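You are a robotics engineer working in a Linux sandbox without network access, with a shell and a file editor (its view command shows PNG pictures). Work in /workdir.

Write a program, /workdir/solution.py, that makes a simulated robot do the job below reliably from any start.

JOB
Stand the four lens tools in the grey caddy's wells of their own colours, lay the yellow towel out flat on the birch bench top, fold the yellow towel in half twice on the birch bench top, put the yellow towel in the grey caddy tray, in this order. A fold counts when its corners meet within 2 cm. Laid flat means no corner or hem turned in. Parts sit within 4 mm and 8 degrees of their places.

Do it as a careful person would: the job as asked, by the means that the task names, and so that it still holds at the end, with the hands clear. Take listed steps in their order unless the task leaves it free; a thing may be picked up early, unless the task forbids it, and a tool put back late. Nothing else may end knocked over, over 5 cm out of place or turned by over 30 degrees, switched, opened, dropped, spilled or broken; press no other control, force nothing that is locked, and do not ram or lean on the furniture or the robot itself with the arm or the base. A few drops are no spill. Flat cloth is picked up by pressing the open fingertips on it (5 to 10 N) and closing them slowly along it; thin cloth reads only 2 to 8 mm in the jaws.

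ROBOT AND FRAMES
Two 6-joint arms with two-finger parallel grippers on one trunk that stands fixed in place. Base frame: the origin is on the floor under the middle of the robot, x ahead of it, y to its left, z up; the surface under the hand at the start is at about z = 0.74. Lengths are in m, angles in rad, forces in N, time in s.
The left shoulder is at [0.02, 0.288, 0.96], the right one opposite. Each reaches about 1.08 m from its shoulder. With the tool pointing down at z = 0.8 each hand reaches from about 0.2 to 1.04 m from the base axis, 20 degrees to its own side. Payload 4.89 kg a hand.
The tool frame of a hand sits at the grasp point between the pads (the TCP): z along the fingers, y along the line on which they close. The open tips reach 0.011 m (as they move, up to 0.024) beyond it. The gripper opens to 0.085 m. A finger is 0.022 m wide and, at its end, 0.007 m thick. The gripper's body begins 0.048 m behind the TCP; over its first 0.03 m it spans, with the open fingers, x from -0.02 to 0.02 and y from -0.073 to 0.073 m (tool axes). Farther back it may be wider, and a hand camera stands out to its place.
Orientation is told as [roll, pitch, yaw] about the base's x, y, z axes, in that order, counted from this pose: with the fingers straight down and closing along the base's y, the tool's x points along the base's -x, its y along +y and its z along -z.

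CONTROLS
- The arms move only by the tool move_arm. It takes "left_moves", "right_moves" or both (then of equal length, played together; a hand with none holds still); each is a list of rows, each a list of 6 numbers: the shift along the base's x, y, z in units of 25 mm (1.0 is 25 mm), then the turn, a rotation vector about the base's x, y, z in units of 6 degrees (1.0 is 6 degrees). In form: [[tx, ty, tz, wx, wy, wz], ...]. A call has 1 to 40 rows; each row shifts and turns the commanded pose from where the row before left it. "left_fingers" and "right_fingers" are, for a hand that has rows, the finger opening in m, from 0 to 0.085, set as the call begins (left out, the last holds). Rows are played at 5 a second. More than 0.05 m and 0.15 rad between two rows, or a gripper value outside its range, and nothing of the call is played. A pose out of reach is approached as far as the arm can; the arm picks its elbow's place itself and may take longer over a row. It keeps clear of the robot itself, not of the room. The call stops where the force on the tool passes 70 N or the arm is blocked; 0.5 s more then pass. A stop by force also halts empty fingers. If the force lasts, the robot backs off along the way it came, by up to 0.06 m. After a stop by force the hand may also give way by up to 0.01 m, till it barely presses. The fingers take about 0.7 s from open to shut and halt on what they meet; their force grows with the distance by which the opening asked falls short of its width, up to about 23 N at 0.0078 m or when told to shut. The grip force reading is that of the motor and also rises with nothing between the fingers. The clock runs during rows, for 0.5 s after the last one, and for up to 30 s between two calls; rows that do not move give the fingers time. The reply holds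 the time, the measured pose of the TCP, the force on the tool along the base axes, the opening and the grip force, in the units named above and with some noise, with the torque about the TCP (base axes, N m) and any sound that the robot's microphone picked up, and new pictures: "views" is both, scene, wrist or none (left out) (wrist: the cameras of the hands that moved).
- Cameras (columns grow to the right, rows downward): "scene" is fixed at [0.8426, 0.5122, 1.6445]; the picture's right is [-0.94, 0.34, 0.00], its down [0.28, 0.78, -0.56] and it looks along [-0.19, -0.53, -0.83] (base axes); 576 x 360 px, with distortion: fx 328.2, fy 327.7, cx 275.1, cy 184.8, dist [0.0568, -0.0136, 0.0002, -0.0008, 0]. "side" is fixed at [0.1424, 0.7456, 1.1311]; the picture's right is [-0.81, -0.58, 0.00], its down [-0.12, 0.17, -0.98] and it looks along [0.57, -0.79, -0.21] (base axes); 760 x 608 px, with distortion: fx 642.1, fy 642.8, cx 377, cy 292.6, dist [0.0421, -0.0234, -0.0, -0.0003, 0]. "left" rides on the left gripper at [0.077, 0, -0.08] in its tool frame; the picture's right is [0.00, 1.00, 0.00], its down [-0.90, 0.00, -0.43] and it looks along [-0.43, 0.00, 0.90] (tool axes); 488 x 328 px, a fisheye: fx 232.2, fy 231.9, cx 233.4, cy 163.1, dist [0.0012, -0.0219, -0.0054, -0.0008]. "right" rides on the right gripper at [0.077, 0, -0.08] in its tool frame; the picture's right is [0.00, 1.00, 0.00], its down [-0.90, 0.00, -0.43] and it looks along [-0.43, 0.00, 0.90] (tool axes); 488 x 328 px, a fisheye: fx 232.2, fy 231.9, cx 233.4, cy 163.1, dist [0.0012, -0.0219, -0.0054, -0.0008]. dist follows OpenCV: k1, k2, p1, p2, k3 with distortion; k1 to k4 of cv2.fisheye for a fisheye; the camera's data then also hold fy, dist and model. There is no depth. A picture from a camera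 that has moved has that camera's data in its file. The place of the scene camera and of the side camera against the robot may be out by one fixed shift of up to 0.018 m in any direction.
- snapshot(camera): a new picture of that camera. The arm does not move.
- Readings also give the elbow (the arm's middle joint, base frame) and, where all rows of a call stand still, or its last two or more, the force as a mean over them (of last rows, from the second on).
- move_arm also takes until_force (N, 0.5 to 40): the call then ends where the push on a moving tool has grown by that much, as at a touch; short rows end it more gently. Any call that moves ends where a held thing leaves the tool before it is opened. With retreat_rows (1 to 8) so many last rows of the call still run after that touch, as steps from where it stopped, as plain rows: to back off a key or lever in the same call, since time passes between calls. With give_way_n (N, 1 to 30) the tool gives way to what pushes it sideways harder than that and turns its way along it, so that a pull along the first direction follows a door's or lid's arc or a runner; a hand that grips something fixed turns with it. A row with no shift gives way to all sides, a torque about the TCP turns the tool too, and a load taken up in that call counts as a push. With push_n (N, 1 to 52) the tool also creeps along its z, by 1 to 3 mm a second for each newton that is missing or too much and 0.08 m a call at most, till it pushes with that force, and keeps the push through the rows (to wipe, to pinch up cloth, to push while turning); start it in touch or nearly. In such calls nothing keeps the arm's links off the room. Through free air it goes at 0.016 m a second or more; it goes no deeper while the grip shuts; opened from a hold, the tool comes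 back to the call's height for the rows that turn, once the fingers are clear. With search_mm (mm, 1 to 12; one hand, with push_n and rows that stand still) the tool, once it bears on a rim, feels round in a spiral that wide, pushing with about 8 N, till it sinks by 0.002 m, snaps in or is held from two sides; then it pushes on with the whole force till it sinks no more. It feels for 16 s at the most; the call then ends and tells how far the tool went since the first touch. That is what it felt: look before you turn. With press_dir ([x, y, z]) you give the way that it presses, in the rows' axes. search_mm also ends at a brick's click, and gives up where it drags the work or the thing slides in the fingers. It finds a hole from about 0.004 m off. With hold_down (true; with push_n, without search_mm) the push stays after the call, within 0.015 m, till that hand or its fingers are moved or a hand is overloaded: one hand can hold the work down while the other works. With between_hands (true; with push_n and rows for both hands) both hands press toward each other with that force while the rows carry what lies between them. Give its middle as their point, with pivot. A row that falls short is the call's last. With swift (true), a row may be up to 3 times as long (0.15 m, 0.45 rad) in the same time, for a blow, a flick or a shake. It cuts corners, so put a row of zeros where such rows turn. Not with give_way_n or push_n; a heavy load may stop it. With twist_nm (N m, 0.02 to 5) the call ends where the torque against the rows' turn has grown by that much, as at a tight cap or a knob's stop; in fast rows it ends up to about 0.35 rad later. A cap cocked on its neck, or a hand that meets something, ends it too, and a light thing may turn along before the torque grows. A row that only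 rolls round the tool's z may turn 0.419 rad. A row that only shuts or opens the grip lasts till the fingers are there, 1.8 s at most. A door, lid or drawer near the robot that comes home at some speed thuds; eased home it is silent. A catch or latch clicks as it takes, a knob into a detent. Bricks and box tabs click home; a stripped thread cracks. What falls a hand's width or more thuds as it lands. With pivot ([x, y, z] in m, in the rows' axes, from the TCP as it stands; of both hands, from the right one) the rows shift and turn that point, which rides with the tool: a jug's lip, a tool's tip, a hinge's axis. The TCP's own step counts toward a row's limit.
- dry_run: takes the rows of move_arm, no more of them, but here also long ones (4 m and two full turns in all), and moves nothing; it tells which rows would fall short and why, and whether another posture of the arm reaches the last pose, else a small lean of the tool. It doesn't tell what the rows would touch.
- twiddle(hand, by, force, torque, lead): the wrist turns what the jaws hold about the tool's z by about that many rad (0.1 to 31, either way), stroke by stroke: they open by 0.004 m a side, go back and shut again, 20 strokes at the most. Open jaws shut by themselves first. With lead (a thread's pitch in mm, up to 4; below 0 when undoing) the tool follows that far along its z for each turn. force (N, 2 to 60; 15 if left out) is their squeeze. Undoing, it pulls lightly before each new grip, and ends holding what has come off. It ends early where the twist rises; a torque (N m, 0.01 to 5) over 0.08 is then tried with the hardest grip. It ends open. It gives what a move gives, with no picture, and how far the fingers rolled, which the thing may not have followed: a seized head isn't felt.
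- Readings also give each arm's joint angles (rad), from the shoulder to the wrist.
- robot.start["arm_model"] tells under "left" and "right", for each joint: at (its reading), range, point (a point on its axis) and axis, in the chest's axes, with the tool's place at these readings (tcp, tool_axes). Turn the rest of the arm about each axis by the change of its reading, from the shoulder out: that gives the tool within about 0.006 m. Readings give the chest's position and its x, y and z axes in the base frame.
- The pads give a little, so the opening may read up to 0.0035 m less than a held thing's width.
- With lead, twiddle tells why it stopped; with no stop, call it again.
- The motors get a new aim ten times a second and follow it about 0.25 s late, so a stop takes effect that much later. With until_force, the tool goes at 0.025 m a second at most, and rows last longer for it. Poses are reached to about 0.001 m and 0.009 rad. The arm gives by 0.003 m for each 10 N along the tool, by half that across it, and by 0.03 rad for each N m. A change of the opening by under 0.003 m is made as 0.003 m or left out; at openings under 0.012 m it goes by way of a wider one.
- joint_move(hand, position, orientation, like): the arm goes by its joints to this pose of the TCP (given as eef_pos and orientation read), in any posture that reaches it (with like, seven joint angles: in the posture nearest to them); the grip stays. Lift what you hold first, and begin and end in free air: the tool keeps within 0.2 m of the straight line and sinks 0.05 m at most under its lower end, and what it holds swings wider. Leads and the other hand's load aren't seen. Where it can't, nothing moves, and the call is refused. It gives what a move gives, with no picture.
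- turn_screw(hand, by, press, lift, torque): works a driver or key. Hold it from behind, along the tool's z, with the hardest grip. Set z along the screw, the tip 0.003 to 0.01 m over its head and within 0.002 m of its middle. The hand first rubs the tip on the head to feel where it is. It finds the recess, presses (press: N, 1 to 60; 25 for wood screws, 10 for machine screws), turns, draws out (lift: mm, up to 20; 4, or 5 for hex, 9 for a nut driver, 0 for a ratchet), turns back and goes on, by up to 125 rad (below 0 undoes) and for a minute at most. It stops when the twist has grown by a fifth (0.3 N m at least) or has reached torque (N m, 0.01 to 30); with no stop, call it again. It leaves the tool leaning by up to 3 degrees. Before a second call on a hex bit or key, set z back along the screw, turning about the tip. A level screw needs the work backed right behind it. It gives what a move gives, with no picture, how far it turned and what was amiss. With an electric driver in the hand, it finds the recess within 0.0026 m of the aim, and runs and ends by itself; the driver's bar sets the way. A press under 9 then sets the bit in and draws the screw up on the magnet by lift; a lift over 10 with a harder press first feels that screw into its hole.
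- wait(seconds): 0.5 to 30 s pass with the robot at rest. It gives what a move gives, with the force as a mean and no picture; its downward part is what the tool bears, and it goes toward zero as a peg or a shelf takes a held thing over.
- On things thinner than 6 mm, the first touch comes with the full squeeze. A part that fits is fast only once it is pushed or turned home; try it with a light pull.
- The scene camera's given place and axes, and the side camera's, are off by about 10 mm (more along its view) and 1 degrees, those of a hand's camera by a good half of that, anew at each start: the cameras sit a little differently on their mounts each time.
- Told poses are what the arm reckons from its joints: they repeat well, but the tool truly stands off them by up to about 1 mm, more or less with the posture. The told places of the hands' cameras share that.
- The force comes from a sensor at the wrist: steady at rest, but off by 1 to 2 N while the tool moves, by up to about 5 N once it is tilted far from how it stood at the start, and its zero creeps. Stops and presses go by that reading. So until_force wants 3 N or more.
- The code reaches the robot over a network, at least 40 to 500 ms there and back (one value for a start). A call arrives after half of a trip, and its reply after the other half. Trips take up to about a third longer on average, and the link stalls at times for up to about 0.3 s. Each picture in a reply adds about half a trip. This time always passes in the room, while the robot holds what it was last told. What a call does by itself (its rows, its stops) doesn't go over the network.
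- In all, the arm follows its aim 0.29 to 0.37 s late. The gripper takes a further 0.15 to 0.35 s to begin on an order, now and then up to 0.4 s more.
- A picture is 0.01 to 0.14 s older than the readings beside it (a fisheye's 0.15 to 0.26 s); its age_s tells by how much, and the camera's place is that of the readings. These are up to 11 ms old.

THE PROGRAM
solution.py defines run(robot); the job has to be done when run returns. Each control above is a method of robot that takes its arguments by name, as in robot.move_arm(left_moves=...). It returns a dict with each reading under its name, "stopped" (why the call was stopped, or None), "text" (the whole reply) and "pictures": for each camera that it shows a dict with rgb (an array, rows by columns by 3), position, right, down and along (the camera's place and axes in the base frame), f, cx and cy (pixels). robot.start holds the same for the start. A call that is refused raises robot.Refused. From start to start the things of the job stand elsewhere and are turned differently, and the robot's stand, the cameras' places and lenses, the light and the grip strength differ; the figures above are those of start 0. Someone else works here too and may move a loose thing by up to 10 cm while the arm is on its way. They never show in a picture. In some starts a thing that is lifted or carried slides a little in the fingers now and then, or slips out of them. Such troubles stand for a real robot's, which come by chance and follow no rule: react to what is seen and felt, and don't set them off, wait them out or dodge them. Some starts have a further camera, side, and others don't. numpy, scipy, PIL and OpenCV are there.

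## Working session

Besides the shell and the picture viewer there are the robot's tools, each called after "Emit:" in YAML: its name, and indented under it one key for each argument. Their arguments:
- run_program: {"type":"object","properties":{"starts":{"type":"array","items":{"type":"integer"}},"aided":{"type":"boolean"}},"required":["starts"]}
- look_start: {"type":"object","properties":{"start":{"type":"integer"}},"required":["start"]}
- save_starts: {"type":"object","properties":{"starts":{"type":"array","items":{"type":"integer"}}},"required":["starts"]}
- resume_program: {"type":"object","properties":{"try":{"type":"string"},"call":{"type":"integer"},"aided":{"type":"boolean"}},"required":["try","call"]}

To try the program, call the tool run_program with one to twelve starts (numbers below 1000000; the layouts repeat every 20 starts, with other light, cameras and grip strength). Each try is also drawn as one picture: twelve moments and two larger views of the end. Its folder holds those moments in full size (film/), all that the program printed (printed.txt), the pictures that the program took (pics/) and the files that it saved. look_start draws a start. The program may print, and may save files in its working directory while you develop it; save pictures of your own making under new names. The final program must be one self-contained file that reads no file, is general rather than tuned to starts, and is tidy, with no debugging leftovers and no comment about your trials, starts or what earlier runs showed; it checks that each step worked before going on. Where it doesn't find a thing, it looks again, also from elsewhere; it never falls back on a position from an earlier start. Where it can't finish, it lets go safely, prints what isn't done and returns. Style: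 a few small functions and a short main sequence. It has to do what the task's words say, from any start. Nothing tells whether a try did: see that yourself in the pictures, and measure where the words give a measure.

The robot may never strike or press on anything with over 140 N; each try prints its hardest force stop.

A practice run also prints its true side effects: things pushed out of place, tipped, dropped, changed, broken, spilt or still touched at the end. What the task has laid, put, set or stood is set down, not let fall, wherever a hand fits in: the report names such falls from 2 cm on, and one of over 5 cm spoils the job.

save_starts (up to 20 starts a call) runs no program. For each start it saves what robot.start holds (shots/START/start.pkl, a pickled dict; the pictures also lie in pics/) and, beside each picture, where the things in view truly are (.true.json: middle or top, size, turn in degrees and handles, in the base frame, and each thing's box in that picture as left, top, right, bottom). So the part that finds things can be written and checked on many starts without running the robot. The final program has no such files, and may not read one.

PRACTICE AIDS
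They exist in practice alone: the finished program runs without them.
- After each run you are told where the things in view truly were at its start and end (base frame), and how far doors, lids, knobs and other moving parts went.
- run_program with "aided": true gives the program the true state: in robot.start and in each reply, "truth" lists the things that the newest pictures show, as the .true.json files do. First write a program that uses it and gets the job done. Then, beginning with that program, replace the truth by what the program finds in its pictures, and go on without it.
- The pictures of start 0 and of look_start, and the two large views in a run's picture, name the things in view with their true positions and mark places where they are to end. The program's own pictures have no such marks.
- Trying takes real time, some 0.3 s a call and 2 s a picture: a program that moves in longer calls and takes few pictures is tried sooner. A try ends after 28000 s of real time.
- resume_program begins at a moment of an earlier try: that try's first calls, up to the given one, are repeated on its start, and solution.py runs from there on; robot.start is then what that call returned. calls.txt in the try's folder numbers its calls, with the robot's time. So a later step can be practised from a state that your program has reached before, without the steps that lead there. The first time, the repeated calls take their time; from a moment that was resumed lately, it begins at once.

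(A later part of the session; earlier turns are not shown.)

```bash
cd /workdir/dev; sed -n 520,680p p4_cloth.py; cat p2_rig.py
```

```text
    return see_fold(rig, bench, end + [0.14, 0.06], 1)


def finger_pose(hand, xy, height, slant, opening=0.0, yaw=0):
    """The pose with the fingers one over the other, pointed along yaw by slant, and the lower one's tip over xy."""
    for slant in range(slant, max(slant, 20) + 1, 5):
        rotation = turn([0, 0, 1], yaw) @ turn([0, 1, 0], -slant) @ splayed(-90 * SIDE[hand], 16)
        position = above(xy, height) - rotation @ [0, -SIDE[hand] * opening / 2, 0.024 - 1.8 * opening ** 2]
        if in_reach(hand, position, rotation, 0.785):
            break
    return position, rotation


def take_at_edge(rig, places, slant, overhang):
    """Bring the lower fingers up under cloth that stands out over the bench's edge, and close on its faces."""
    def path(slant, *stations):
        return {h: [finger_pose(h, xy - [short, 0], min(0.015 - opening * np.sin(np.radians(slant)), 0.008), slant, opening)
                    for opening, short in stations] for h, xy in places.items()}

    before, under = (0.085, overhang + 0.008), (0.085, 0)
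    rig.move({h: [finger_pose(h, xy - [overhang, 0], 0.09, 15, 0.085)] for h, xy in places.items()}, fingers=0.085)
    slant = next((s for s in range(slant, 35, -4) if rig.can_reach(path(s + 3, before, under, (0, 0.01)))), 35)
    dbg("REPORT slant", slant)  #D
    rig.move(path(slant, before))
    rig.move(path(slant, under), step=0.01, until_force=5)
    for opening in (0.055, 0.028, 0.0):
        rig.move(path(slant, (opening, 0)), fingers=opening, rest=2 if opening else 4)
    return all(map(rig.holding, places))


def fold_again(rig, bench, outline):
    """Take the doubled towel's near corners by their faces, draw it toward the edge and lay them on its far ones."""
    corners, inset = quadrangle(outline), {h: np.array([0, SIDE[h] * 0.018]) for h in BOTH}
    grips = {h: np.array([bench.front - 0.003, corners[i, 1]]) - inset[h] for h, i in zip(BOTH, (3, 2))}
    if not take_at_edge(rig, grips, 50, HEM_OVERHANG):
        return let_go(rig, BOTH)
    rig.move({h: [finger_pose(h, xy - [0.025, 0], 0.05, 25), finger_pose(h, xy - [0.055, 0], 0.13, 15)] for h, xy in grips.items()},
             step=0.015, rest=2, views="wrist")
    edge, slid = outline[np.linalg.norm(outline - corners[0], axis=1) < 0.08], np.array([-0.125, 0])
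    for span in (0.036, 0.008):
        shift = edge_shift(rig.view("left"), edge + slid, span)
        slid += 0 if shift is None else shift
    free = {h: far[0] - grips[h][0] - TOWEL / 2 - 0.004 for h, far in zip(BOTH, corners)}
    hinges = {h: far + slid - inset[h] - [TOWEL / 2 + 0.004, 0] for h, far in zip(BOTH, corners)}
    dbg("REPORT far", corners[:2] + slid, slid, np.mean(list(free.values())), grips)  #D
    for ahead, height, slant in ((0, 0.93, 0), (0.35, 0.72, -10), (0.65, 0.45, -25), (0.85, 0.26, -40), (1.02, 0.15, -52)):
        poses = {h: finger_pose(h, hinges[h] + [ahead * free[h], 0], height * free[h], slant) for h in BOTH}
        carry(rig, poses, step=0.015)
    rig.grip(BOTH, 0.022)
    rig.move({h: [(p + [0, SIDE[h] * (0.018 + 0.025), 0], r)] for h, (p, r) in poses.items()}, step=0.012)
    rig.shift(BOTH, [0, 0, 0.06])
    return see_fold(rig, bench, corners[:2].mean(axis=0) + slid - [0.08, 0], 2)


# ---------------------------------------------------------------- putting the towel in the tray

def nudge(rig, hand, xy, stroke, opening):
    """Set the fingertips down at xy and slide them along the stroke, pushing the cloth before them."""
    position, rotation = carry_pose(hand, xy, 0, 0)
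    rig.move({hand: [(position + [0, 0, 0.05], rotation)]}, fingers=opening)
    rig.move({hand: [(position - [0, 0, 0.012], rotation)]}, step=0.01, until_force=4)
    rig.shift([hand], [*stroke, 0], step=0.008, **pressing(3))
    rig.move({hand: [(rig.pose(hand)[0] + [*(-0.01 * unit(stroke)), height], rotation) for height in (0.002, 0.06)]})


def push_to_edge(rig, bench, outline):
    """Push the folded towel from behind until its crease stands out over the bench's edge; return its place there."""
    goal = bench.front + TOWEL / 2 - CREASE_OVERHANG
    for _ in range(3):
        back, crease = quadrangle(outline).reshape(2, 2, 2).mean(axis=1)
        dbg("REPORT push", back[0] - goal, crease[0] - bench.front)  #D
        if back[0] < goal + 0.012:
            return np.array([bench.front - 0.003, crease[1]])
        nudge(rig, "left", back + [0.022, 0], [goal - back[0] - 0.011, 0], 0.07)
        outline = find_towel(rig, bench, np.array([bench.front + 0.04, crease[1]]), 0.36)[1]
    return None


def draw_into_tray(rig, xy, tray, yaw):
    """Draw the towel, held by its crease at xy, over the bench and the rim into the tray and leave it there."""
    left = direction(yaw + 90)
    for place, height, slant, course in ((xy - [0.05, 0], 0.05, 10, 0), (xy + [0.1, 0], 0.055, -15, 0),
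                                         ([tray[0] - 0.08, xy[1] - 0.02], 0.055, -15, -30), (tray + 0.21 * left, 0.06, -20, -75),
                                         (tray + 0.1 * left, 0.06, -25, yaw - 90), (tray + 0.02 * left, 0.05, -25, yaw - 90),
                                         (tray - 0.042 * left, 0.022, -30, yaw - 90)):
        carry(rig, {"right": finger_pose("right", place, height, slant, yaw=course)}, step=0.02)
    rig.grip(["right"], 0.035)
    rig.shift(["right"], -0.08 * rig.pose("right")[1][:, 2], step=0.015)


def see_in_tray(rig, tray, yaw):
    """The towel's outline in the tray's own axes if all of it lies in there, else None."""
    outline = towel_outline(rig.look("right", aim("right", tray, 0.33), fingers=0.085), 0.008)
    keep("fold", stage=3, outline=outline, params=dict(PARAMS))  #D
    if outline is None:
        return None
    outline = (outline - tray) @ np.c_[direction(yaw), direction(yaw + 90)]
    dbg("REPORT tray", outline.min(axis=0), outline.max(axis=0), spread(2))  #D
    return outline if abs(outline).max() < TRAY / 2 + 0.005 else None


def put_in_tray(rig, bench, outline):
    """Take the folded towel by its crease, lay it in the tray and nudge its open end to bring the layers level."""
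    inspect_caddy(rig, bench)
    xy, (tray, yaw) = push_to_edge(rig, bench, outline), bench.tray()
    park(rig, "left")
    if xy is None or not take_at_edge(rig, {"right": xy}, 58, CREASE_OVERHANG):
        return let_go(rig, ["right"])
    draw_into_tray(rig, xy, tray, yaw)
    outline = see_in_tray(rig, tray, yaw)
    if outline is None or not is_folded(outline, 2) or measure(outline)[0][0] > TOWEL / 2 + 0.0075:
        return None
    (far, end), room, left = quadrangle(outline)[0], outline[:, 1].min() + TRAY / 2, direction(yaw + 90)
    start = tray + (far - 0.03) * direction(yaw) + min(end + 0.015, TRAY / 2 - 0.016) * left
    nudge(rig, "right", start, -min(0.022, room + 0.014) * left, 0.0)
    return see_in_tray(rig, tray, yaw)


# ---------------------------------------------------------------- the job

def stow_towel(rig, bench):
    """Spread the towel, fold it twice and put it in the tray; start over where a step spoils it."""
    rng, outline = np.random.default_rng(0), None
    while outline is None:
        outline = spread_towel(rig, bench, rng)
        for step in (fold_once, fold_again, put_in_tray):
            outline = None if outline is None else step(rig, bench, outline)


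def retire(rig):
    """Set down whatever is still held and take both hands clear."""
    for hand in BOTH:
        if rig.holding(hand) and rig.state[f"{hand}_gripper_force"] > 8:
            here, rotation = rig.pose(hand)
            rig.move({hand: [(above(here, 0.025), rotation)]}, step=0.005, until_force=4)
            let_go(rig, [hand], opening=rig.width(hand) + 0.025)
        park(rig, hand)


def run(robot):
    rig, undone = Rig(robot), "the lens tools and the towel"
    try:
        bench = survey(rig)
        stow_tools(rig, bench)
        keep("mounts", mounts=rig.mounts, caddy=bench.caddy)  #D
        undone = "the towel"
        stow_towel(rig, bench)
        undone = "the lens tools"
        inspect_caddy(rig, bench)
        require_tools(bench)
    except (GiveUp, robot.Refused) as trouble:
        print(f"Not done: {undone} ({trouble}).")
        dbg("GIVEUP", trouble)  #D
    retire(rig)


# ---------------------------------------------------------------- arms

def shoulder(hand):
    return np.array([0.06, 0.42 * SIDE[hand], 0.96])


def wrist_joints(hand, position, rotation):
    """The middles of the arm's last three joints, from the hand backward."""
    last = position - 0.242 * rotation[:, 2]
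    reach = (last - shoulder(hand))[:2]
    azimuth = heading(reach) + SIDE[hand] * np.degrees(np.arcsin(0.134 / max(np.linalg.norm(reach), 0.135)))
    normal = np.r_[direction(azimuth + 90), 0]
    middle = last - 0.1 * unit(np.cross(rotation[:, 2], normal))
    return [last, middle, middle + SIDE[hand] * 0.134 * normal]


def in_reach(hand, position, rotation, limit=0.805):
    return np.linalg.norm(wrist_joints(hand, position, rotation)[-1] - shoulder(hand)) < limit


def arms_apart(poses):
    """Whether the two hands, their cameras and their wrists keep clear of each other."""
    left, right = ([p - 0.07 * r[:, 2], p + r @ CAMERA, *wrist_joints(h, p, r)] for h, (p, r) in poses.items())
    return min(np.linalg.norm(a - b) for a in left for b in right) > 0.15


def leaned(hand, position, rotation, outward=None):
    """The pose, with the fingers pointed away from the shoulder as far as reaching it needs."""
    outward = position - shoulder(hand) if outward is None else outward
    for tilt in range(0, 75, 3):
        tilted = turn([outward[1], -outward[0], 0], tilt) @ rotation
        if in_reach(hand, position, tilted):
            break
    return position, tilted


def within_reach(now, paths):
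    """The hands' poses in turn, with a leaning one put between two where the straight way is out of reach."""
    for goals in zip(*paths.values()):
        goals = dict(zip(paths, goals))
        halfway = {h: ((now[h][0] + p) / 2, Rotation.from_matrix([now[h][1], r]).mean().as_matrix())
                   for h, (p, r) in goals.items()}
        if not all(in_reach(h, *pose, 0.81) for h, pose in halfway.items()):
            yield {h: leaned(h, *pose) for h, pose in halfway.items()}
        yield goals
        now = goals


class Rig:
    """The robot, moved by poses in the base frame, and what it last reported."""

    def __init__(self, robot):
        self.robot, self.state = robot, robot.start
        self.mounts = {hand: np.zeros(6) for hand in SIDE}

    def pose(self, hand):
        rotation = Rotation.from_euler("xyz", self.state[f"{hand}_orientation"]).as_matrix() @ DOWN
        return np.array(self.state[f"{hand}_eef_pos"], float), rotation

    def width(self, hand):
        return self.state[f"{hand}_gripper_width"]

    def holding(self, hand):
        return 0.001 < self.width(hand) < 0.05

    def rows(self, paths, step, spin):
        now, rows = {hand: self.pose(hand) for hand in paths}, {hand: [] for hand in paths}
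        for goals in within_reach(now, paths):
            shifts = {h: goals[h][0] - now[h][0] for h in paths}
            turns = {h: Rotation.from_matrix(goals[h][1] @ now[h][1].T).as_rotvec(degrees=True) for h in paths}
            count = int(max(max(np.linalg.norm(shifts[h]) / step, np.linalg.norm(turns[h]) / spin) for h in paths)) + 1
            for hand in paths:
                rows[hand] += [np.r_[shifts[hand] / 0.025, turns[hand] / 6] / count] * count
            now = goals
        return {hand: np.array(rows[hand]).tolist() for hand in paths}

    def play(self, rows, fingers=None, **options):
        if fingers is not None:
            options.update({f"{h}_fingers": float(fingers[h] if isinstance(fingers, dict) else fingers) for h in rows})
        self.state = self.robot.move_arm(**{f"{hand}_moves": rows[hand] for hand in rows}, **options)

    def move(self, paths, step=0.045, spin=8.2, rest=0, views="none", **options):
        """Lead each hand through its list of poses; tell whether all got to the last one."""
        rows = {hand: r + [[0] * 6] * rest for hand, r in self.rows(paths, step, spin).items()}
        count = len(next(iter(rows.values())))
        for first in range(0, count, 40):
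            self.play({hand: r[first:first + 40] for hand, r in rows.items()},
                      views=views if first + 40 >= count else "none", **options)
            if self.state["stopped"]:
                return False
        return all(np.linalg.norm(self.pose(hand)[0] - path[-1][0]) < 0.008 for hand, path in paths.items())

    def can_reach(self, paths):
        rows = {f"{hand}_moves": r for hand, r in self.rows(paths, 0.045, 8.2).items()}
        return "every row is in reach" in self.robot.dry_run(**rows)["text"]

    def shift(self, hands, offset, **options):
        return self.move({hand: [(self.pose(hand)[0] + offset, self.pose(hand)[1])] for hand in hands}, **options)

    def grip(self, hands, opening, rows=1, **options):
        self.play({hand: [[0] * 6] * rows for hand in hands}, fingers=opening, **options)

    def view(self, hand):
        pictures = self.state.get("pictures") or {}
        if hand not in pictures:
            pictures = self.robot.snapshot(camera=hand)["pictures"]
        return View(pictures[hand], self.mounts[hand])

    def look(self, hand, *path, **options):
        self.move({hand: list(path)}, rest=2, views="wrist", **options)
        return self.view(hand)
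```

```bash
cd /workdir/dev; cat p3_tools.py; cat dbg.py
```

```text
# ---------------------------------------------------------------- caddy

def well_place(caddy, colour):
    """The caddy is (x, y, angle): the middle of its row of wells and the direction toward its tray."""
    return caddy[:2] + TOOLS[colour].well_offset * np.array([-np.sin(caddy[2]), np.cos(caddy[2])])


class Bench:
    """What was last seen on the bench: the caddy, the tools in and out of it, and the free work spot."""

    def __init__(self, caddy):
        self.caddy, self.stowed, self.loose = caddy, set(), {}
        self.spot, self.front = caddy[:2] + [0.055, 0.34], None

    def places(self, but=None):
        return {colour: self.loose.get(colour, well_place(self.caddy, colour)) for colour in TOOLS if colour != but}

    def tray(self):
        angle = np.degrees(self.caddy[2])
        return self.caddy[:2] + TRAY_OFFSET * direction(angle), angle


def see_well(view, colour, xy, span):
    radius = TOOLS[colour].well_radius
    return locate(view, colour, [(1000 * WELL_FLOOR, radius), (1000 * WELL_RIM, radius)], xy, span)


def foot_height(view, colour, xy, expected):
    """The height of the foot of a tool upright over xy, from where its colour ends; nan if it does not show."""
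    top, radius = np.array(TOOLS[colour].profile[TOOLS[colour].coloured - 1]) / 1000
    heights = expected + np.arange(0.036, -0.046, -0.001)
    line = np.array([above(xy + radius * unit(view.place[:2] - xy), height + top) for height in heights])
    steps = np.correlate(sample(view.mask(colour), view.project(line)), np.r_[np.full(25, -1 / 25), np.full(7, 1 / 7)])
    return heights[24 + steps.argmax()] if steps.max() > 0.6 else np.nan


def match_caddy(view):
    """The caddy's pose from at least three coloured patches spaced like its wells."""
    blobs = {colour: view.blobs(colour, 0.018) for colour in TOOLS}
    best, best_score = None, 2.0
    for a, b in itertools.combinations(TOOLS, 2):
        apart = TOOLS[b].well_offset - TOOLS[a].well_offset
        for p, q in itertools.product(blobs[a], blobs[b]):
            if abs(np.linalg.norm(q - p) / abs(apart) - 1) < 0.15:
                along = unit((q - p) / apart)
                caddy = np.r_[p - TOOLS[a].well_offset * along, np.arctan2(-along[0], along[1])]
                misses = [min([np.linalg.norm(xy - well_place(caddy, c)) for xy in blobs[c]] + [1]) for c in TOOLS]
                score = sum(max(0, 1 - miss / 0.015) for miss in misses)
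                if score > best_score:
                    best, best_score = caddy, score
    return best


def find_caddy(rig, *first):
    for xy in (*first, (0.68, -0.25), (0.78, -0.3), (0.6, -0.1), (0.6, -0.45), (0.75, -0.05), (0.5, -0.25)):
        caddy = match_caddy(rig.look("right", leaned("right", above(xy, 0.24), upright())))
        if caddy is not None:
            return caddy
    raise GiveUp("the caddy was not found")


def calibrate(rig, hand, caddy, stations):
    """Fit the hand camera's mount and the caddy's pose to views of the empty wells; tell if they agree."""
    pictures = [rig.look(hand, leaned(hand, above(caddy[:2] + offset, height), upright(yaw))).picture
                for offset, height, yaw in stations]

    def misfit(x):
        views = [View(picture, x[:6]) for picture in pictures]
        errors = [views[i].project(above(well_place(x[6:], colour), 0.016)) - pixel for i, colour, pixel in seen]
        return np.r_[np.ravel(errors), 20 * x[:3], 30 * x[3:6], (1 if hand == "right" else 1000) * (x[6:] - caddy)]

    fit = np.r_[rig.mounts[hand], caddy]
    for span in (0.028, 0.004):
        seen = []
        for (i, picture), colour in itertools.product(enumerate(pictures), TOOLS):
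            view = View(picture, fit[:6])
            xy, share = see_well(view, colour, well_place(fit[6:], colour), span)
            if share > 0.7:
                seen.append((i, colour, view.project(above(xy, 0.016))))
        fit = least_squares(misfit, fit, loss="soft_l1" if span > 0.01 else "cauchy", f_scale=0.5, x_scale=0.01).x
    dbg("calibrated", hand, len(seen), fit, np.median(abs(misfit(fit)[:-9])), abs(misfit(fit)[:-9]).max())  #D
    if len({i for i, _, _ in seen}) < len(stations) or np.median(abs(misfit(fit))) > 0.5:
        return None
    rig.mounts[hand] = fit[:6]
    return fit[6:]


def survey(rig):
    """Find the caddy and calibrate both hand cameras on its wells."""
    for _ in range(4):
        caddy = calibrate(rig, "right", find_caddy(rig), [((0.06, 0), 0.14, 0), ((0, 0.02), 0.16, -70),
                                                          ((0.05, 0), 0.25, 0), ((0, -0.02), 0.16, 80)])
        if caddy is not None:
            park(rig, "right")
            agreed = calibrate(rig, "left", caddy, [((0.04, 0.2), 0.42, 0), ((0.06, 0.14), 0.22, 0),
                                                    ((0.02, 0.1), 0.15, -45), ((0.02, 0.08), 0.16, -100)])
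            park(rig, "left")
            if agreed is not None:
                return Bench(caddy)
    raise GiveUp("the caddy's wells were not seen clearly")


def inspect_caddy(rig, bench):
    """Look again where the caddy stands and which tools are down in their wells."""
    rough = find_caddy(rig, bench.caddy[:2] + [0.06, 0])
    view = rig.look("right", (above(rough[:2] - [0.1, 0], 0.17), turn([0, 1, 0], -38) @ upright()))
    seen = {colour: see_well(view, colour, well_place(rough, colour), 0.02)[0] for colour in TOOLS}
    fit = least_squares(lambda caddy: np.ravel([well_place(caddy, c) - xy for c, xy in seen.items()]), rough,
                        loss="soft_l1", f_scale=0.0005).x
    dbg("inspect", rough - bench.caddy, fit - bench.caddy)  #D
    bench.caddy = fit
    feet = {colour: foot_height(view, colour, well_place(fit, colour), 0.008) for colour in TOOLS}
    dbg("   feet", np.array(list(feet.values())))  #D
    bench.stowed = {colour for colour, foot in feet.items() if -0.005 < foot < WELL_RIM / 2}


def park(rig, hand):
    here, rotation = rig.pose(hand)
    path = [leaned(hand, above(here, TRAVEL), rotation)] if here[2] < TABLE + TRAVEL - 0.01 else []
    rig.move({hand: path + [(above([0.5, 0.48 * SIDE[hand]], 0.27), upright())]})


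# ---------------------------------------------------------------- lens tools

@functools.cache
def hand_points(opening):
    """Points on the fingers, the gripper's body and the camera, in the tool frame."""
    half = opening / 2
    boxes = [((-0.011, 0.011), (half, half + 0.009), (0.0, 0.024)), ((-0.011, 0.011), (half, half + 0.015), (-0.02, 0.0)),
             ((-0.018, 0.018), (half, half + 0.032), (-0.05, -0.02)), ((-0.02, 0.02), (0, 0.068), (-0.078, -0.048)),
             ((-0.055, 0.1), (0, 0.02), (-0.1, -0.072)), ((-0.04, 0.04), (0, 0.045), (-0.12, -0.078))]
    points = np.vstack([list(itertools.product(*[np.linspace(a, b, int((b - a) / 0.008) + 2) for a, b in box]))
                        for box in boxes])
    return np.vstack([points, points * [1, -1, 1]])


def clearance(points, places):
    """The least distance from any of the points to the tools standing at these places."""
    least = 0.1
    for colour, xy in places.items():
        profile = np.array(TOOLS[colour].profile) / 1000 + [WELL_FLOOR, 0]
        heights = points[:, 2] - TABLE
        aside = np.linalg.norm(points[:, :2] - xy, axis=1) - np.interp(heights, *profile.T)
        least = min(least, np.hypot(np.maximum(aside, 0), np.maximum(heights - profile[-1, 0], 0)).min())
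    return least


def free_yaw(position, opening, others, liked):
    """The turn of the hand, near the one liked, that keeps it clear of the other tools on its way down."""
    points = hand_points(opening)
    return max(range(-105, 121, 15), key=lambda yaw: min(
        clearance(points @ upright(yaw).T + position, others), 0.012) - 0.00002 * abs(yaw - liked))


def see_tool(view, colour, xy, span):
    tool = TOOLS[colour]
    return locate(view, colour, tool.profile, xy, span, tool.profile[:tool.coloured])


def spot_tool(view, colour, caddy):
    """The best sighting of a tool anywhere but at its well: (place, share of its outline seen)."""
    well = view.hit(view.project(above(well_place(caddy, colour), 0.016)), 0.035)[0]
    sightings = [see_tool(view, colour, xy, 0.022) for xy in view.blobs(colour, 0.035) if np.linalg.norm(xy - well) > 0.02]
    sightings = [s for s in sightings if np.linalg.norm(s[0] - well_place(caddy, colour)) > 0.025]
    return max(sightings, key=lambda s: s[1], default=(None, 0))


def find_tools(rig, bench):
    """Look round the caddy for the tools that are not in it."""
    best = {colour: (None, 0.15) for colour in TOOLS if colour not in bench.stowed}
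    for i, offset in enumerate(((-0.1, -0.08), (-0.1, 0.12), (-0.1, 0.3), (-0.08, -0.2), (0.08, -0.05), (0.08, 0.2))):
        view = rig.look("right", leaned("right", above(bench.caddy[:2] + offset, 0.2), upright()))
        best = {colour: max(best[colour], spot_tool(view, colour, bench.caddy), key=lambda s: s[1]) for colour in best}
        if i > 0 and all(share > 0.4 for _, share in best.values()):
            break
    dbg("tools", best)  #D
    bench.loose = {colour: xy for colour, (xy, _) in sorted(best.items(), key=lambda item: item[1][1] < 0.4) if xy is not None}


def anything_moved(view, bench):
    sightings = {colour: spot_tool(view, colour, bench.caddy) for colour in bench.loose}
    return any(share > 0.4 and np.linalg.norm(xy - bench.loose[c]) > 0.015 for c, (xy, share) in sightings.items())


def release_tool(rig, colour):
    rig.grip(["right"], TOOLS[colour].grip_width + 0.014)
    position, rotation = rig.pose("right")
    rig.move({"right": [(above(position, max(TRAVEL, position[2] - TABLE)), rotation)]})


def pick_tool(rig, bench, colour):
    """Take the tool from above; tell whether it is in the hand."""
    tool, xy = TOOLS[colour], bench.loose.pop(colour)
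    opening = tool.grip_width + 0.016
    rotation = upright(free_yaw(above(xy, tool.grip_height), opening, bench.places(colour), 0))
    view = rig.look("right", (above(xy, TRAVEL - 0.015), rotation), fingers=opening)
    xy, share = see_tool(view, colour, xy, 0.012)
    dbg("pick", colour, yaw_of(rotation), xy, share, anything_moved(view, bench))  #D
    if share < 0.17 or anything_moved(view, bench):
        return False
    rig.move({"right": [(above(xy, TRAVEL - 0.02), rotation)]})
    if rig.move({"right": [(above(xy, tool.grip_height), rotation)]}, step=0.005, until_force=6):
        rig.grip(["right"], 0.0)
        if 0.65 * tool.grip_width < rig.width("right") < tool.grip_width + 0.006:
            return True
    release_tool(rig, colour)
    return False


def carry_tool(rig, colour, goal, yaw, others):
    """Carry the tool over the others, with room for it to slide in the fingers; return the view from there."""
    tool, (here, rotation) = TOOLS[colour], rig.pose("right")
    rings = [(r / 1000 * np.cos(a), r / 1000 * np.sin(a), tool.grip_height - z / 1000 + slide)
             for z, r in tool.profile for a in np.arange(0, 6.28, 0.4) for slide in (0, 0.015, 0.03)]
    points = np.vstack([hand_points(tool.grip_width), rings])
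    for height in tool.grip_height + np.arange(0.062, 0.16, 0.012):
        if all(clearance(points @ upright(angle).T + above(xy, height), others) > 0.006
               for *xy, angle in np.linspace([*here[:2], yaw_of(rotation)], [*goal, yaw], 25)):
            break
    dbg("carry", colour, yaw, height - tool.grip_height)  #D
    rig.move({"right": [(above(here, height), rotation)]}, step=0.03)
    return rig.look("right", (above(goal, height), upright(yaw)), step=0.03)


def touch_down(rig, colour, xy):
    """Lower the held tool over xy until it touches; return the height of its foot."""
    here, rotation = rig.pose("right")
    rotation, grip_height = upright(yaw_of(rotation)), TOOLS[colour].grip_height
    rig.move({"right": [(above(place, here[2] - TABLE + 0.004), rotation) for place in (here, xy)]}, step=0.02)
    rig.move({"right": [(above(xy, grip_height - 0.003), rotation)]}, step=0.0045, until_force=4, views="wrist")
    expected = rig.pose("right")[0][2] - TABLE - grip_height
    seen = foot_height(rig.view("right"), colour, xy, expected)
    dbg("   touch", expected, seen)  #D
    return np.fmin(seen, expected)


def lower_into(rig, colour, well):
    """Lower the held tool into its well, feeling round for the opening where its foot meets the rim."""
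    axes = rig.pose("right")[1][:2, :2]
    lattice = [0.0016 * np.array([i + j / 2, 0.87 * j]) for i in range(-4, 5) for j in range(-2, 3)]
    for offset in sorted(lattice, key=lambda o: o[0] ** 2 + 2 * o[1] ** 2)[:23]:
        if not rig.holding("right"):
            return False
        if touch_down(rig, colour, well + axes @ offset) < WELL_RIM / 2:
            return True
    return False


def place_tool(rig, bench, colour):
    """Stand the held tool in its well, or else back where it was; tell whether it is in the well."""
    (origin, rotation), well = rig.pose("right"), well_place(bench.caddy, colour)
    tool, others = TOOLS[colour], bench.places(colour)
    yaw = free_yaw(above(well, tool.grip_height + WELL_FLOOR), tool.grip_width + 0.014, others, yaw_of(rotation))
    xy, share = see_well(carry_tool(rig, colour, well + 0.035 * direction(yaw), yaw, others), colour, well, 0.012)
    dbg("   well", xy - well, share)  #D
    if share > 0.7 and lower_into(rig, colour, xy):
        bench.stowed.add(colour)
    elif rig.holding("right"):
        carry_tool(rig, colour, origin[:2], yaw_of(rotation), others)
        touch_down(rig, colour, origin[:2])
    release_tool(rig, colour)
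    return colour in bench.stowed


def see_lying(view, colour, xy):
    """The middle of a tool lying near xy and the direction from its foot to its top, or None."""
    tool = TOOLS[colour]
    length, radius = tool.profile[tool.coloured - 1][0] / 1000, tool.grip_width / 2
    count, labels = cv2.connectedComponents(colour_mask(view.rgb, colour))
    patches = [view.hit(np.argwhere(labels == label)[:, ::-1], radius) for label in range(1, count)]
    patch = max(patches, key=lambda p: (np.linalg.norm(p - xy, axis=1) < 0.04).sum(), default=np.zeros((1, 2)))
    centre, size, angle = cv2.minAreaRect(patch.astype(np.float32))
    if max(size) < 0.8 * length or max(size) < 1.3 * min(size):
        return None

    def contrast(yaw):
        top = centre + np.outer(max(size) / 2 + np.linspace(0.003, 0.013, 6), direction(yaw))
        left, on, right = (sample(view.rgb, view.project(above(top + k * (radius + 0.006) * direction(yaw + 90), radius))) for k in (1, 0, -1))
        return min(abs(on - left).sum(), abs(on - right).sum())

    along = angle + 90 * (size[1] > size[0])
    return np.array(centre), max((along, along + 180), key=contrast)


def set_upright(rig, bench, colour, splay):
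    """Lean the hand so that the tool in it is upright, and stand that on a free place before the caddy."""
    points, others, angle = hand_points(0.06), bench.places(colour), bench.tray()[1]
    places = [bench.caddy[:2] - 0.08 * direction(angle) + aside * direction(angle + 90) for aside in np.arange(-0.18, 0.13, 0.03)]
    xy, yaw = max(itertools.product(places, (-90, 90)), key=lambda option: min(
        clearance(points @ splayed(option[1], splay).T + above(option[0], 0.045), others), 0.03))
    here, rotation = rig.pose("right")
    rig.move({"right": [(above(here, 0.22), r) for r in (rotation, upright(yaw_of(rotation)), upright())]
              + [tip_pose(xy, height, splayed(yaw, splay)) for height in (0.2, 0.07)]}, step=0.025)
    rig.move({"right": [tip_pose(xy, 0, splayed(yaw, splay))]}, step=0.004, until_force=3)


def stand_up(rig, bench, colour, tries):
    """If the tool lies on its side, take it with the hand leaning toward its top and stand it up; tell whether it lay."""
    lying = see_lying(rig.look("right", aim("right", bench.loose[colour], 0.28), fingers=0.085), colour, bench.loose[colour])
    dbg("lying", colour, lying)  #D
    if lying is None:
        return False
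    (xy, along), opening = lying, TOOLS[colour].grip_width + 0.014
    ways = [(yaw, splay) for yaw, splay in ((wrap(along + 180, 20), 30), (wrap(along, 20), -45)) if -130 < yaw < 170]
    yaw, splay = ways[(tries - 1) // 2 % len(ways)]
    rig.move({"right": [tip_pose(xy, height, splayed(yaw, splay)) for height in (0.2, 0.06)]}, fingers=opening)
    rig.move({"right": [tip_pose(xy, -0.004, splayed(yaw, splay))]}, step=0.005, until_force=5)
    rig.shift(["right"], [0, 0, 0.003])
    rig.grip(["right"], 0.0)
    if rig.holding("right"):
        set_upright(rig, bench, colour, splay - np.copysign(90, splay))
    release_tool(rig, colour)
    return True


def require_tools(bench):
    if missing := [tool.name for colour, tool in TOOLS.items() if colour not in bench.stowed]:
        raise GiveUp("not in its well: " + ", ".join(missing))


def stow_tools(rig, bench):
    """Stand each tool in its well, looking again after every mishap."""
    failures, colour = collections.Counter(), None
    for _ in range(14):
        find_tools(rig, bench)
        if colour in bench.loose and stand_up(rig, bench, colour, failures[colour]):
            failures[colour] += 1
            continue
        for colour in sorted(bench.loose, key=lambda colour: failures[colour]):
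            if not (pick_tool(rig, bench, colour) and place_tool(rig, bench, colour)):
                failures[colour] += 1
                break
        inspect_caddy(rig, bench)
        if len(bench.stowed) == len(TOOLS):
            break
    require_tools(bench)


import pickle as _pickle, time as _time, traceback as _tb
_LOG = []
_F = open("dbg.txt", "w")
def dbg(*a):
    print(*[np.round(x, 4).tolist() if isinstance(x, (np.ndarray, np.floating)) else x for x in a], file=_F, flush=True)
def truth(st, name):
    return next((t for t in st.get("truth") or [] if t["name"] == name), None)
def keep(tag, **kw):
    if "plans" in kw: kw["plans"] = {h: p._asdict() for h, p in kw["plans"].items()}
    _LOG.append(dict(tag=tag, **kw))
class _Spy:
    def __init__(s, robot):
        _Spy.it = s; s._r = robot; s.start = robot.start; s.Refused = robot.Refused; s.n = 0; s.t0 = _time.time(); s.truth = {}
        s._see(robot.start)
    def _see(s, st):
        for t in st.get("truth") or []: s.truth[t["name"]] = t
    def __getattr__(s, name):
        def call(**kw):
            s.n += 1
            names = {f.name for f in _tb.extract_stack()}
            added = name == "move_arm" and kw.get("views", "none") == "none" and bool(names & WATCH)
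            if added: kw["views"] = "wrist"
            st = getattr(s._r, name)(**kw); s._see(st)
            if "t" in st:
                hs = [h for h in SIDE if h + "_moves" in kw]
                opts = {k: (round(v, 4) if isinstance(v, float) else v) for k, v in kw.items() if not k.endswith("_moves") and v != "none"}
                extra = [l[:110] for l in st["text"].split("\n") if not l.startswith(("left_", "right_", "chest", "t:")) and "allow a turn" not in l]
                dbg("#%d t=%.1f r=%.0f" % (s.n, st["t"], _time.time() - s.t0), len(kw.get(hs[0] + "_moves")) if hs else name, *["%s %s %s F%s w%.4f/%.0f" % (h[0].upper(), st[h + "_eef_pos"], np.degrees(st[h + "_orientation"]).round().astype(int).tolist(), st[h + "_ft_force"], st[h + "_gripper_width"], st[h + "_gripper_force"]) for h in hs], opts, *extra)
            if st.get("pictures"):
                _LOG.append(dict(tag="pic", n=s.n, st=st))
                t = truth(st, "yellow towel")
                if t and getattr(s, "last", None) != t["own_corners"]:
                    s.last = t["own_corners"]; dbg("      towel", t["own_corners"], t["top_z"], t["lies_open"])
            return dict(st, pictures={}) if added else st
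        return call
_run = run
def run(robot):
    try:
        _run(_Spy(robot))
    except Exception:
        dbg(_tb.format_exc()); raise
    finally:
        _pickle.dump(_LOG, open("log.pkl", "wb"))
```

```bash
cd /workdir/dev; cat tr2.py; cat pf.py; for d in ../runs/054_*; do echo "== $d"; grep -n "FOLD\|REPORT tray" $d/dbg.txt | cut -c1-260; done
```

```text
import sys; A=sys.argv; sys.argv=['x']
exec(open('rounds.py').read().split("def panels")[0])
for r in A[1].split(','):
  for run in sorted(glob.glob('../runs/%s_start*'%r),key=lambda r:int(r.split('start')[-1])):
    try: L=pickle.load(open(run+'/log.pkl','rb'))
    except Exception: continue
    on=False; last=None; s=''; prev=None; n3=0
    for e in L:
        if e['tag']=='pic' and towel(e['st']): last=e
        if e['tag']=='fold' and e['stage']==1:
            c=np.array(towel(last['st'])['own_corners']); o=np.argsort(c[:,0]); near=o[:2][np.argsort(c[o[:2],2])]
            idx=list(near)+[next(j for j in o[2:] if abs(j-i) in (1,3)) for i in near]; on=False; n3=0
            if s: print(r,run.split('start')[-1],s); s=''
        if e['tag']=='fold' and e['stage']==2:
            c=np.array(towel(last['st'])['own_corners'])[idx]; s+=' F2 %s'%(1000*(c[:,0]-c[2:,0].mean())).round().astype(int); on=True; pre=c
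        if on and e is last and not n3:
            c=np.array(towel(last['st'])['own_corners'])[idx]
            if abs(c[:,1]-pre[:,1]).max()<0.03 and abs(c[:,2]-0.745).max()<0.012: push=c
        if e['tag']=='fold' and e['stage']==3 and e['outline'] is not None:
            c=np.array(towel(last['st'])['own_corners'])[idx]
            if not n3: s+=' pushed %s'%(1000*(push[:,0]-push[2:,0].mean())).round().astype(int)
            n3+=1; g=max(round(1000*np.linalg.norm(a-b)) for a,b in itertools.combinations(c,2))
            s+=' T %s g%d L%d'%((1000*(c[:,1]-c[2:,1].mean())).round().astype(int),g,1000*measure(e['outline'])[0][0])
    if s: print(r,run.split('start')[-1],s)
import sys; sys.argv=['x']
exec(open('packs.py').read().split("if __name__")[0])
ims=[];lab=[]
for s,e,v,c,g in packs('049,050,053',[1]):
    o=np.argsort(c[:,0]); near=c[o[:2]]; far=c[o[2:]]
    near=near[np.argsort(near[:,2])]; far=far[np.argsort(far[:,2])]
    q=quadrangle(e['outline']); sides,gaps=measure(e['outline'])
    dn,df=np.linalg.norm(near[1]-near[0]),np.linalg.norm(far[1]-far[0])
    print(s,'near %d'%(1000*dn),(1000*(near[1]-near[0])).round().astype(int),'z',near[:,2],'far %d'%(1000*df),(1000*(far[1]-far[0])).round().astype(int),(1000*sides).round().astype(int),(1000*gaps).round().astype(int))
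    if s in '132 157 146 162 144 134 141 167'.split():
        im,f=topdown(v,middle(e['outline']),0.18,0.0008,0.003)
        for p in c: cv2.circle(im,f(p),2,(0,0,255),1)
        ims.append(im[:,80:-80]); lab.append('%s %d %d'%(s,1000*dn,1000*df))
mont(ims,'/tmp/a.png',4,1.3,lab)
== ../runs/054_start170
286:FOLD1 [0.1568, 0.3082, 0.1593, 0.3113] [0.004, 0.0003, 0.0026, 0.0048] ('TRUE', [9, 24], 0.751) [0] {'hang': 0.042}
313:FOLD2 [0.1579, 0.1557, 0.1579, 0.1621] [0.0047, 0.0022, 0.0026, 0.0033] ('TRUE', [4, 7, 10, 15, 18, 19], 0.76) [0] {'hang': 0.042}
356:REPORT tray [-0.0895, -0.0873] [0.0746, 0.0801] ('TRUE', [6, 9, 15, 21, 22, 28], 0.768)
357:FOLD2 [0.1689, 0.1513, 0.1563, 0.1584] [0.0065, 0.0046, 0.002, 0.0046] ('TRUE', [6, 9, 15, 21, 22, 28], 0.768) [0] {'hang': 0.042}
== ../runs/054_start171
204:FOLD1 [0.158, 0.3177, 0.1596, 0.3084] [0.0013, 0.0014, 0.0034, 0.0038] ('TRUE', [7, 25], 0.755) [0] {'hang': 0.035}
230:FOLD2 [0.1587, 0.1608, 0.1606, 0.1626] [0.0044, 0.0027, 0.0029, 0.0025] ('TRUE', [2, 4, 4, 4, 6, 8], 0.757) [0] {'hang': 0.035}
272:REPORT tray [-0.0806, -0.0802] [0.0817, 0.0837] ('TRUE', [4, 4, 6, 7, 10, 12], 0.76)
273:FOLD2 [0.1586, 0.1571, 0.1614, 0.1571] [0.0022, 0.0014, 0.0022, 0.0039] ('TRUE', [4, 4, 6, 7, 10, 12], 0.76) [0] {'hang': 0.035}
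280:REPORT tray [-0.0803, -0.0814] [0.0807, 0.0804] ('TRUE', [3, 3, 6, 7, 9, 12], 0.759)
== ../runs/054_start172
251:FOLD1 [0.1584, 0.3202, 0.1583, 0.3126] [0.002, 0.003, 0.0035, 0.004] ('TRUE', [7, 13], 0.754) [0] {'hang': 0.035}
277:FOLD2 [0.1597, 0.1617, 0.1614, 0.1583] [0.005, 0.0012, 0.004, 0.0016] ('TRUE', [4, 4, 7, 8, 11, 14], 0.765) [0] {'hang': 0.035}
318:REPORT tray [-0.086, -0.0818] [0.0809, 0.0829] ('TRUE', [2, 6, 8, 8, 9, 12], 0.761)
319:FOLD2 [0.1575, 0.1564, 0.1609, 0.1585] [0.0026, 0.0021, 0.0026, 0.0035] ('TRUE', [2, 6, 8, 8, 9, 12], 0.761) [0] {'hang': 0.035}
326:REPORT tray [-0.0854, -0.0827] [0.0807, 0.0773] ('TRUE', [2, 2, 2, 2, 4, 5], 0.764)
== ../runs/054_start173
207:FOLD1 [0.1577, 0.3184, 0.1597, 0.3112] [0.0021, 0.001, 0.0015, 0.0069] ('TRUE', [8, 31], 0.76) [0] {'hang': 0.035}
233:FOLD2 [0.1576, 0.1598, 0.1607, 0.1613] [0.0023, 0.0019, 0.0028, 0.0047] ('TRUE', [4, 5, 5, 26, 27, 30], 0.769) [0] {'hang': 0.035}
273:REPORT tray [-0.0847, -0.0803] [0.0826, 0.0854] ('TRUE', [2, 4, 6, 7, 9, 12], 0.76)
274:FOLD2 [0.1599, 0.1575, 0.16, 0.1568] [0.0015, 0.0029, 0.0016, 0.0029] ('TRUE', [2, 4, 6, 7, 9, 12], 0.76) [0] {'hang': 0.035}
281:REPORT tray [-0.0834, -0.0825] [0.0821, 0.0796] ('TRUE', [2, 4, 6, 6, 7, 10], 0.759)
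== ../runs/054_start174
185:FOLD1 [0.1599, 0.3098, 0.1583, 0.3185] [0.0034, 0.001, 0.0039, 0.0064] ('TRUE', [7, 13], 0.752) [0] {'hang': 0.042}
211:FOLD2 [0.1615, 0.1622, 0.1592, 0.166] [0.0072, 0.0015, 0.0025, 0.0017] ('TRUE', [3, 6, 6, 6, 8, 8], 0.757) [0] {'hang': 0.042}
252:REPORT tray [-0.0858, -0.0958] [0.0774, 0.0637] ('TRUE', [2, 3, 4, 5, 5, 7], 0.763)
253:FOLD2 [0.1564, 0.158, 0.1518, 0.1599] [0.0036, 0.0034, 0.0007, 0.0036] ('TRUE', [2, 3, 4, 5, 5, 7], 0.763) [0] {'hang': 0.042}
260:REPORT tray [-0.0855, -0.0967] [0.0779, 0.0605] ('TRUE', [3, 4, 4, 5, 6, 8], 0.762)
== ../runs/054_start175
170:FOLD1 [0.1585, 0.3176, 0.1594, 0.3037] [0.0021, 0.002, 0.0056, 0.0056] ('TRUE', [4, 5], 0.753) [0] {'hang': 0.035}
196:FOLD2 [0.1619, 0.1569, 0.1573, 0.1619] [0.0041, 0.002, 0.0018, 0.0024] ('TRUE', [3, 4, 5, 6, 6, 8], 0.755) [0] {'hang': 0.035}
237:REPORT tray [-0.0895, -0.0782] [0.0748, 0.0858] ('TRUE', [3, 6, 8, 16, 17, 18], 0.767)
238:FOLD2 [0.1591, 0.1536, 0.1609, 0.1624] [0.0044, 0.0027, 0.0018, 0.0052] ('TRUE', [3, 6, 8, 16, 17, 18], 0.767) [0] {'hang': 0.035}
245:REPORT tray [-0.0893, -0.0818] [0.0747, 0.08] ('TRUE', [3, 6, 7, 9, 9, 11], 0.766)
== ../runs/054_start176
170:FOLD1 [0.1593, 0.3125, 0.1589, 0.3109] [0.0074, 0.0086, 0.0057, 0.0032] ('TRUE', [2, 8], 0.759) [0] {'hang': 0.042}
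196:FOLD2 [0.1614, 0.1585, 0.1593, 0.1578] [0.0051, 0.002, 0.0024, 0.0027] ('TRUE', [3, 4, 5, 5, 7, 9], 0.756) [0] {'hang': 0.042}
237:REPORT tray [-0.0846, -0.0949] [0.0782, 0.0674] ('TRUE', [2, 5, 6, 6, 7, 12], 0.762)
238:FOLD2 [0.1605, 0.1567, 0.155, 0.1575] [0.0049, 0.0009, 0.0009, 0.0038] ('TRUE', [2, 5, 6, 6, 7, 12], 0.762) [0] {'hang': 0.042}
245:REPORT tray [-0.0853, -0.097] [0.0779, 0.063] ('TRUE', [2, 4, 5, 5, 6, 9], 0.762)
== ../runs/054_start177
173:FOLD1 [0.1569, 0.314, 0.1603, 0.3135] [0.0071, 0.0017, 0.0029, 0.0063] ('TRUE', [5, 16], 0.756) [0] {'hang': 0.042}
200:FOLD2 [0.1585, 0.1611, 0.1615, 0.155] [0.0007, 0.0027, 0.003, 0.0036] ('TRUE', [4, 5, 7, 8, 10, 10], 0.762) [0] {'hang': 0.042}
241:REPORT tray [-0.0858, -0.0939] [0.076, 0.062] ('TRUE', [3, 4, 4, 7, 8, 10], 0.77)
242:FOLD2 [0.1457, 0.1565, 0.1541, 0.1562] [0.002, 0.0014, 0.0021, 0.0026] ('TRUE', [3, 4, 4, 7, 8, 10], 0.77) [0] {'hang': 0.042}
249:REPORT tray [-0.0862, -0.095] [0.0766, 0.0608] ('TRUE', [2, 5, 5, 6, 6, 7], 0.77)
== ../runs/054_start178
317:FOLD1 [0.1584, 0.3197, 0.1613, 0.314] [0.0005, 0.0018, 0.001, 0.0066] ('TRUE', [14, 14], 0.754) [0] {'hang': 0.035}
344:FOLD2 [0.163, 0.1579, 0.1607, 0.1641] [0.0078, 0.0011, 0.0016, 0.0022] ('TRUE', [4, 22, 23, 24, 29, 30], 0.766) [0] {'hang': 0.035}
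387:REPORT tray [-0.0843, -0.0769] [0.0799, 0.0847] ('TRUE', [4, 5, 5, 6, 6, 7], 0.764)
388:FOLD2 [0.1591, 0.1578, 0.158, 0.1593] [0.0035, 0.006, 0.0014, 0.0052] ('TRUE', [4, 5, 5, 6, 6, 7], 0.764) [0] {'hang': 0.035}
395:REPORT tray [-0.0841, -0.0777] [0.08, 0.0826] ('TRUE', [3, 5, 6, 6, 7, 8], 0.764)
== ../runs/054_start179
192:FOLD1 [0.1571, 0.312, 0.1578, 0.3119] [0.0038, 0.0019, 0.0012, 0.0048] ('TRUE', [11, 29], 0.765) [0] {'hang': 0.035}
218:FOLD2 [0.158, 0.1556, 0.1603, 0.1559] [0.0011, 0.0014, 0.0025, 0.0026] ('TRUE', [4, 8, 9, 9, 10, 15], 0.756) [0] {'hang': 0.035}
260:REPORT tray [-0.0844, -0.077] [0.0767, 0.0882] ('TRUE', [4, 9, 10, 18, 22, 24], 0.772)
261:FOLD2 [0.1607, 0.152, 0.1598, 0.1616] [0.0041, 0.0034, 0.0015, 0.005] ('TRUE', [4, 9, 10, 18, 22, 24], 0.772) [0] {'hang': 0.035}
268:REPORT tray [-0.0844, -0.0777] [0.0783, 0.0839] ('TRUE', [6, 9, 10, 10, 17, 18], 0.771)
== ../runs/054_start188
405:FOLD1 [0.1565, 0.3187, 0.1591, 0.309] [0.0033, 0.0014, 0.0017, 0.0038] ('TRUE', [8, 13], 0.753) [0] {'hang': 0.035}
431:FOLD2 [0.1596, 0.1613, 0.1609, 0.1569] [0.003, 0.0021, 0.0052, 0.0021] ('TRUE', [3, 5, 5, 8, 9, 9], 0.759) [0] {'hang': 0.035}
472:REPORT tray [-0.0755, -0.0857] [0.0947, 0.0969] ('TRUE', [2, 2, 4, 36, 37, 39], 0.772)
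473:FOLD2 [0.1701, 0.157, 0.1548, 0.1636] [0.0102, 0.0069, 0.0005, 0.0035] ('TRUE', [2, 2, 4, 36, 37, 39], 0.772) [0] {'hang': 0.035}
== ../runs/054_start189
384:FOLD1 [0.1617, 0.3217, 0.148, 0.2941] [0.0052, 0.0043, 0.0047, 0.0034] ('TRUE', [5, 27], 0.767) [0] {'hang': 0.035}
```

```bash
cd /workdir/dev; for s in 170 171 173 178 179 189; do d=../runs/054_start$s; echo "== $s"; awk '/ towel /{last=$0} /^FOLD/{print $1, last}' $d/dbg.txt | cut -c1-200; done; cat packs.py; sed -n 1,40p rounds.py
```

```text
== 170
FOLD1       towel [[0.761, 0.233, 0.746], [0.451, 0.235, 0.727], [0.442, 0.236, 0.749], [0.754, 0.235, 0.751]] 0.751 0.51
FOLD2       towel [[0.649, 0.244, 0.744], [0.641, 0.241, 0.76], [0.652, 0.242, 0.744], [0.643, 0.246, 0.746]] 0.76 0.27
FOLD2       towel [[0.813, -0.065, 0.745], [0.816, -0.093, 0.745], [0.817, -0.085, 0.748], [0.812, -0.071, 0.745]] 0.768 0.27
== 171
FOLD1       towel [[0.809, 0.13, 0.747], [0.807, 0.127, 0.741], [0.494, 0.13, 0.73], [0.497, 0.129, 0.755]] 0.755 0.49
FOLD2       towel [[0.686, 0.127, 0.743], [0.684, 0.124, 0.741], [0.689, 0.124, 0.747], [0.686, 0.125, 0.744]] 0.757 0.27
FOLD2       towel [[0.874, -0.165, 0.747], [0.872, -0.165, 0.75], [0.876, -0.175, 0.745], [0.873, -0.169, 0.746]] 0.76 0.25
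== 173
FOLD1       towel [[0.807, 0.181, 0.751], [0.809, 0.179, 0.743], [0.495, 0.181, 0.729], [0.499, 0.178, 0.76]] 0.76 0.5
FOLD2       towel [[0.688, 0.174, 0.745], [0.689, 0.172, 0.741], [0.682, 0.163, 0.769], [0.691, 0.172, 0.746]] 0.769 0.27
FOLD2       towel [[0.869, -0.113, 0.747], [0.869, -0.112, 0.751], [0.871, -0.122, 0.745], [0.87, -0.115, 0.746]] 0.791 0.23
== 178
FOLD1       towel [[0.397, 0.181, 0.728], [0.709, 0.177, 0.741], [0.708, 0.181, 0.754], [0.398, 0.182, 0.742]] 0.754 0.5
FOLD2       towel [[0.585, 0.184, 0.766], [0.574, 0.195, 0.741], [0.574, 0.199, 0.743], [0.595, 0.191, 0.745]] 0.766 0.27
FOLD2       towel [[0.769, -0.12, 0.745], [0.771, -0.116, 0.748], [0.774, -0.117, 0.746], [0.768, -0.114, 0.745]] 0.764 0.26
== 179
FOLD1       towel [[0.805, 0.235, 0.741], [0.491, 0.233, 0.731], [0.487, 0.237, 0.74], [0.79, 0.227, 0.765]] 0.765 0.52
FOLD2       towel [[0.679, 0.24, 0.741], [0.671, 0.239, 0.754], [0.68, 0.239, 0.751], [0.677, 0.242, 0.75]] 0.756 0.26
FOLD2       towel [[0.87, -0.061, 0.749], [0.864, -0.082, 0.745], [0.862, -0.064, 0.745], [0.871, -0.059, 0.746]] 0.772 0.27
== 189
FOLD1       towel [[0.895, 0.187, 0.745], [0.897, 0.186, 0.741], [0.592, 0.18, 0.722], [0.608, 0.171, 0.742]] 0.767 0.49
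import sys,pickle,glob; sys.path.insert(0,'..')
exec(open('rounds.py').read().split("def panels")[0])
def packs(runs,stages):
  for r in runs.split(','):
    for run in sorted(glob.glob('../runs/%s_start*'%r),key=lambda r:int(r.split('start')[-1])):
        try: L=pickle.load(open(run+'/log.pkl','rb'))
        except Exception: continue
        last=None; m=[e for e in L if e['tag']=='mounts'][0]
        for e in L:
            if e['tag']=='pic': last=e
            if e['tag']=='fold' and e['stage'] in stages and e['outline'] is not None:
                h='right' if e['stage']==3 else 'left'
                t=towel(last['st']); c=np.array(t['own_corners']) if t else None
                g=max(round(1000*np.linalg.norm(a-b)) for a,b in itertools.combinations(c,2)) if t else -1
                yield run.split('start')[-1],e,View(last['st']['pictures'][h],m['mounts'][h]),c,g
if __name__=='__main__':
    ims=[];lab=[]
    for s,e,v,c,g in packs(sys.argv[1],[int(a) for a in sys.argv[2]]):
        im,f=topdown(v,middle(e['outline']),0.1,0.0007,0.008)
        if c is not None:
            for p in c: cv2.circle(im,f(p),2,(0,0,255),1)
        ims.append(im); lab.append('%s F%d gap %d'%(s,e['stage'],g))
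    mont(ims,'/tmp/a.png',int(sys.argv[3]),float(sys.argv[4]),lab)
import sys,pickle,glob; sys.path.insert(0,'..')
from mont import *
dbg=print; keep=lambda *a,**k:None
exec(''.join(open(f).read() for f in 'p1_core.py p2_rig.py p3_tools.py p4_cloth.py'.split()))
def topdown(v,c,half=0.26,res=0.002,z=0.003):
    a=np.arange(half,-half,-res); X,Y=np.meshgrid(c[0]+a,c[1]+a,indexing='ij')
    im=sample(np.ascontiguousarray(v.picture['rgb'][...,::-1]),v.project(np.dstack([X,Y,np.full(X.shape,TABLE+z)]))).copy()
    f=lambda p:(int(round((c[1]+half-p[1])/res)),int(round((c[0]+half-p[0])/res)))
    return im,f
def towel(st): return next((t for t in st.get('truth') or [] if t['name']=='yellow towel'),None)
def panels(run,half=0.23,res=0.002):
    L=pickle.load(open(run+'/log.pkl','rb')); out=[]; lab=[]; last=None
    m=[e for e in L if e['tag']=='mounts'][0]
    for e in L:
        if e['tag']=='pic' and 'left' in e['st']['pictures']: last=e
        if e['tag']=='plan':
            v=View(last['st']['pictures']['left'],m['mounts']['left']); o=e['outline']
            im,f=topdown(v,(o.max(0)+o.min(0))/2,half,res)
            t=towel(last['st'])
            if t:
                for k,p in enumerate(t['own_corners']): cv2.circle(im,f(p),3,(0,0,255),1)
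            for h,p in e['plans'].items():
                d=(p['rotation']@[0,p['opening']/2,0])[:2]; cv2.line(im,f(p['xy']-d),f(p['xy']+d),(255,0,0) if h=='left' else (0,140,0),2)
            out.append(im); lab.append('%s #%d %.2f/%.2f'%(run.split('start')[-1],last['n'],cover(o),t['lies_open'] if t else 0))
    return out,lab
if __name__=='__main__':
    runs=sorted(glob.glob('../runs/%s_start*'%sys.argv[1]),key=lambda r:int(r.split('start')[-1].split('_')[0]))
    if len(sys.argv)>2: runs=[r for r in runs if r.split('start')[-1] in sys.argv[2].split(',')]
    P=[panels(r) for r in runs]; P=[p for p in P if p[0]]; n=min(int(sys.argv[4]) if len(sys.argv)>4 else 10,max(len(p[0]) for p in P)); ims=[];labs=[]
    for o,l in P:
        pad=(-len(o))%n; ims+=o+[np.zeros((9,9,3),np.uint8)]*pad; labs+=l+['']*pad
    mont(ims,'/tmp/a.png',n,float(sys.argv[3]) if len(sys.argv)>3 else 0.85,labs)
```

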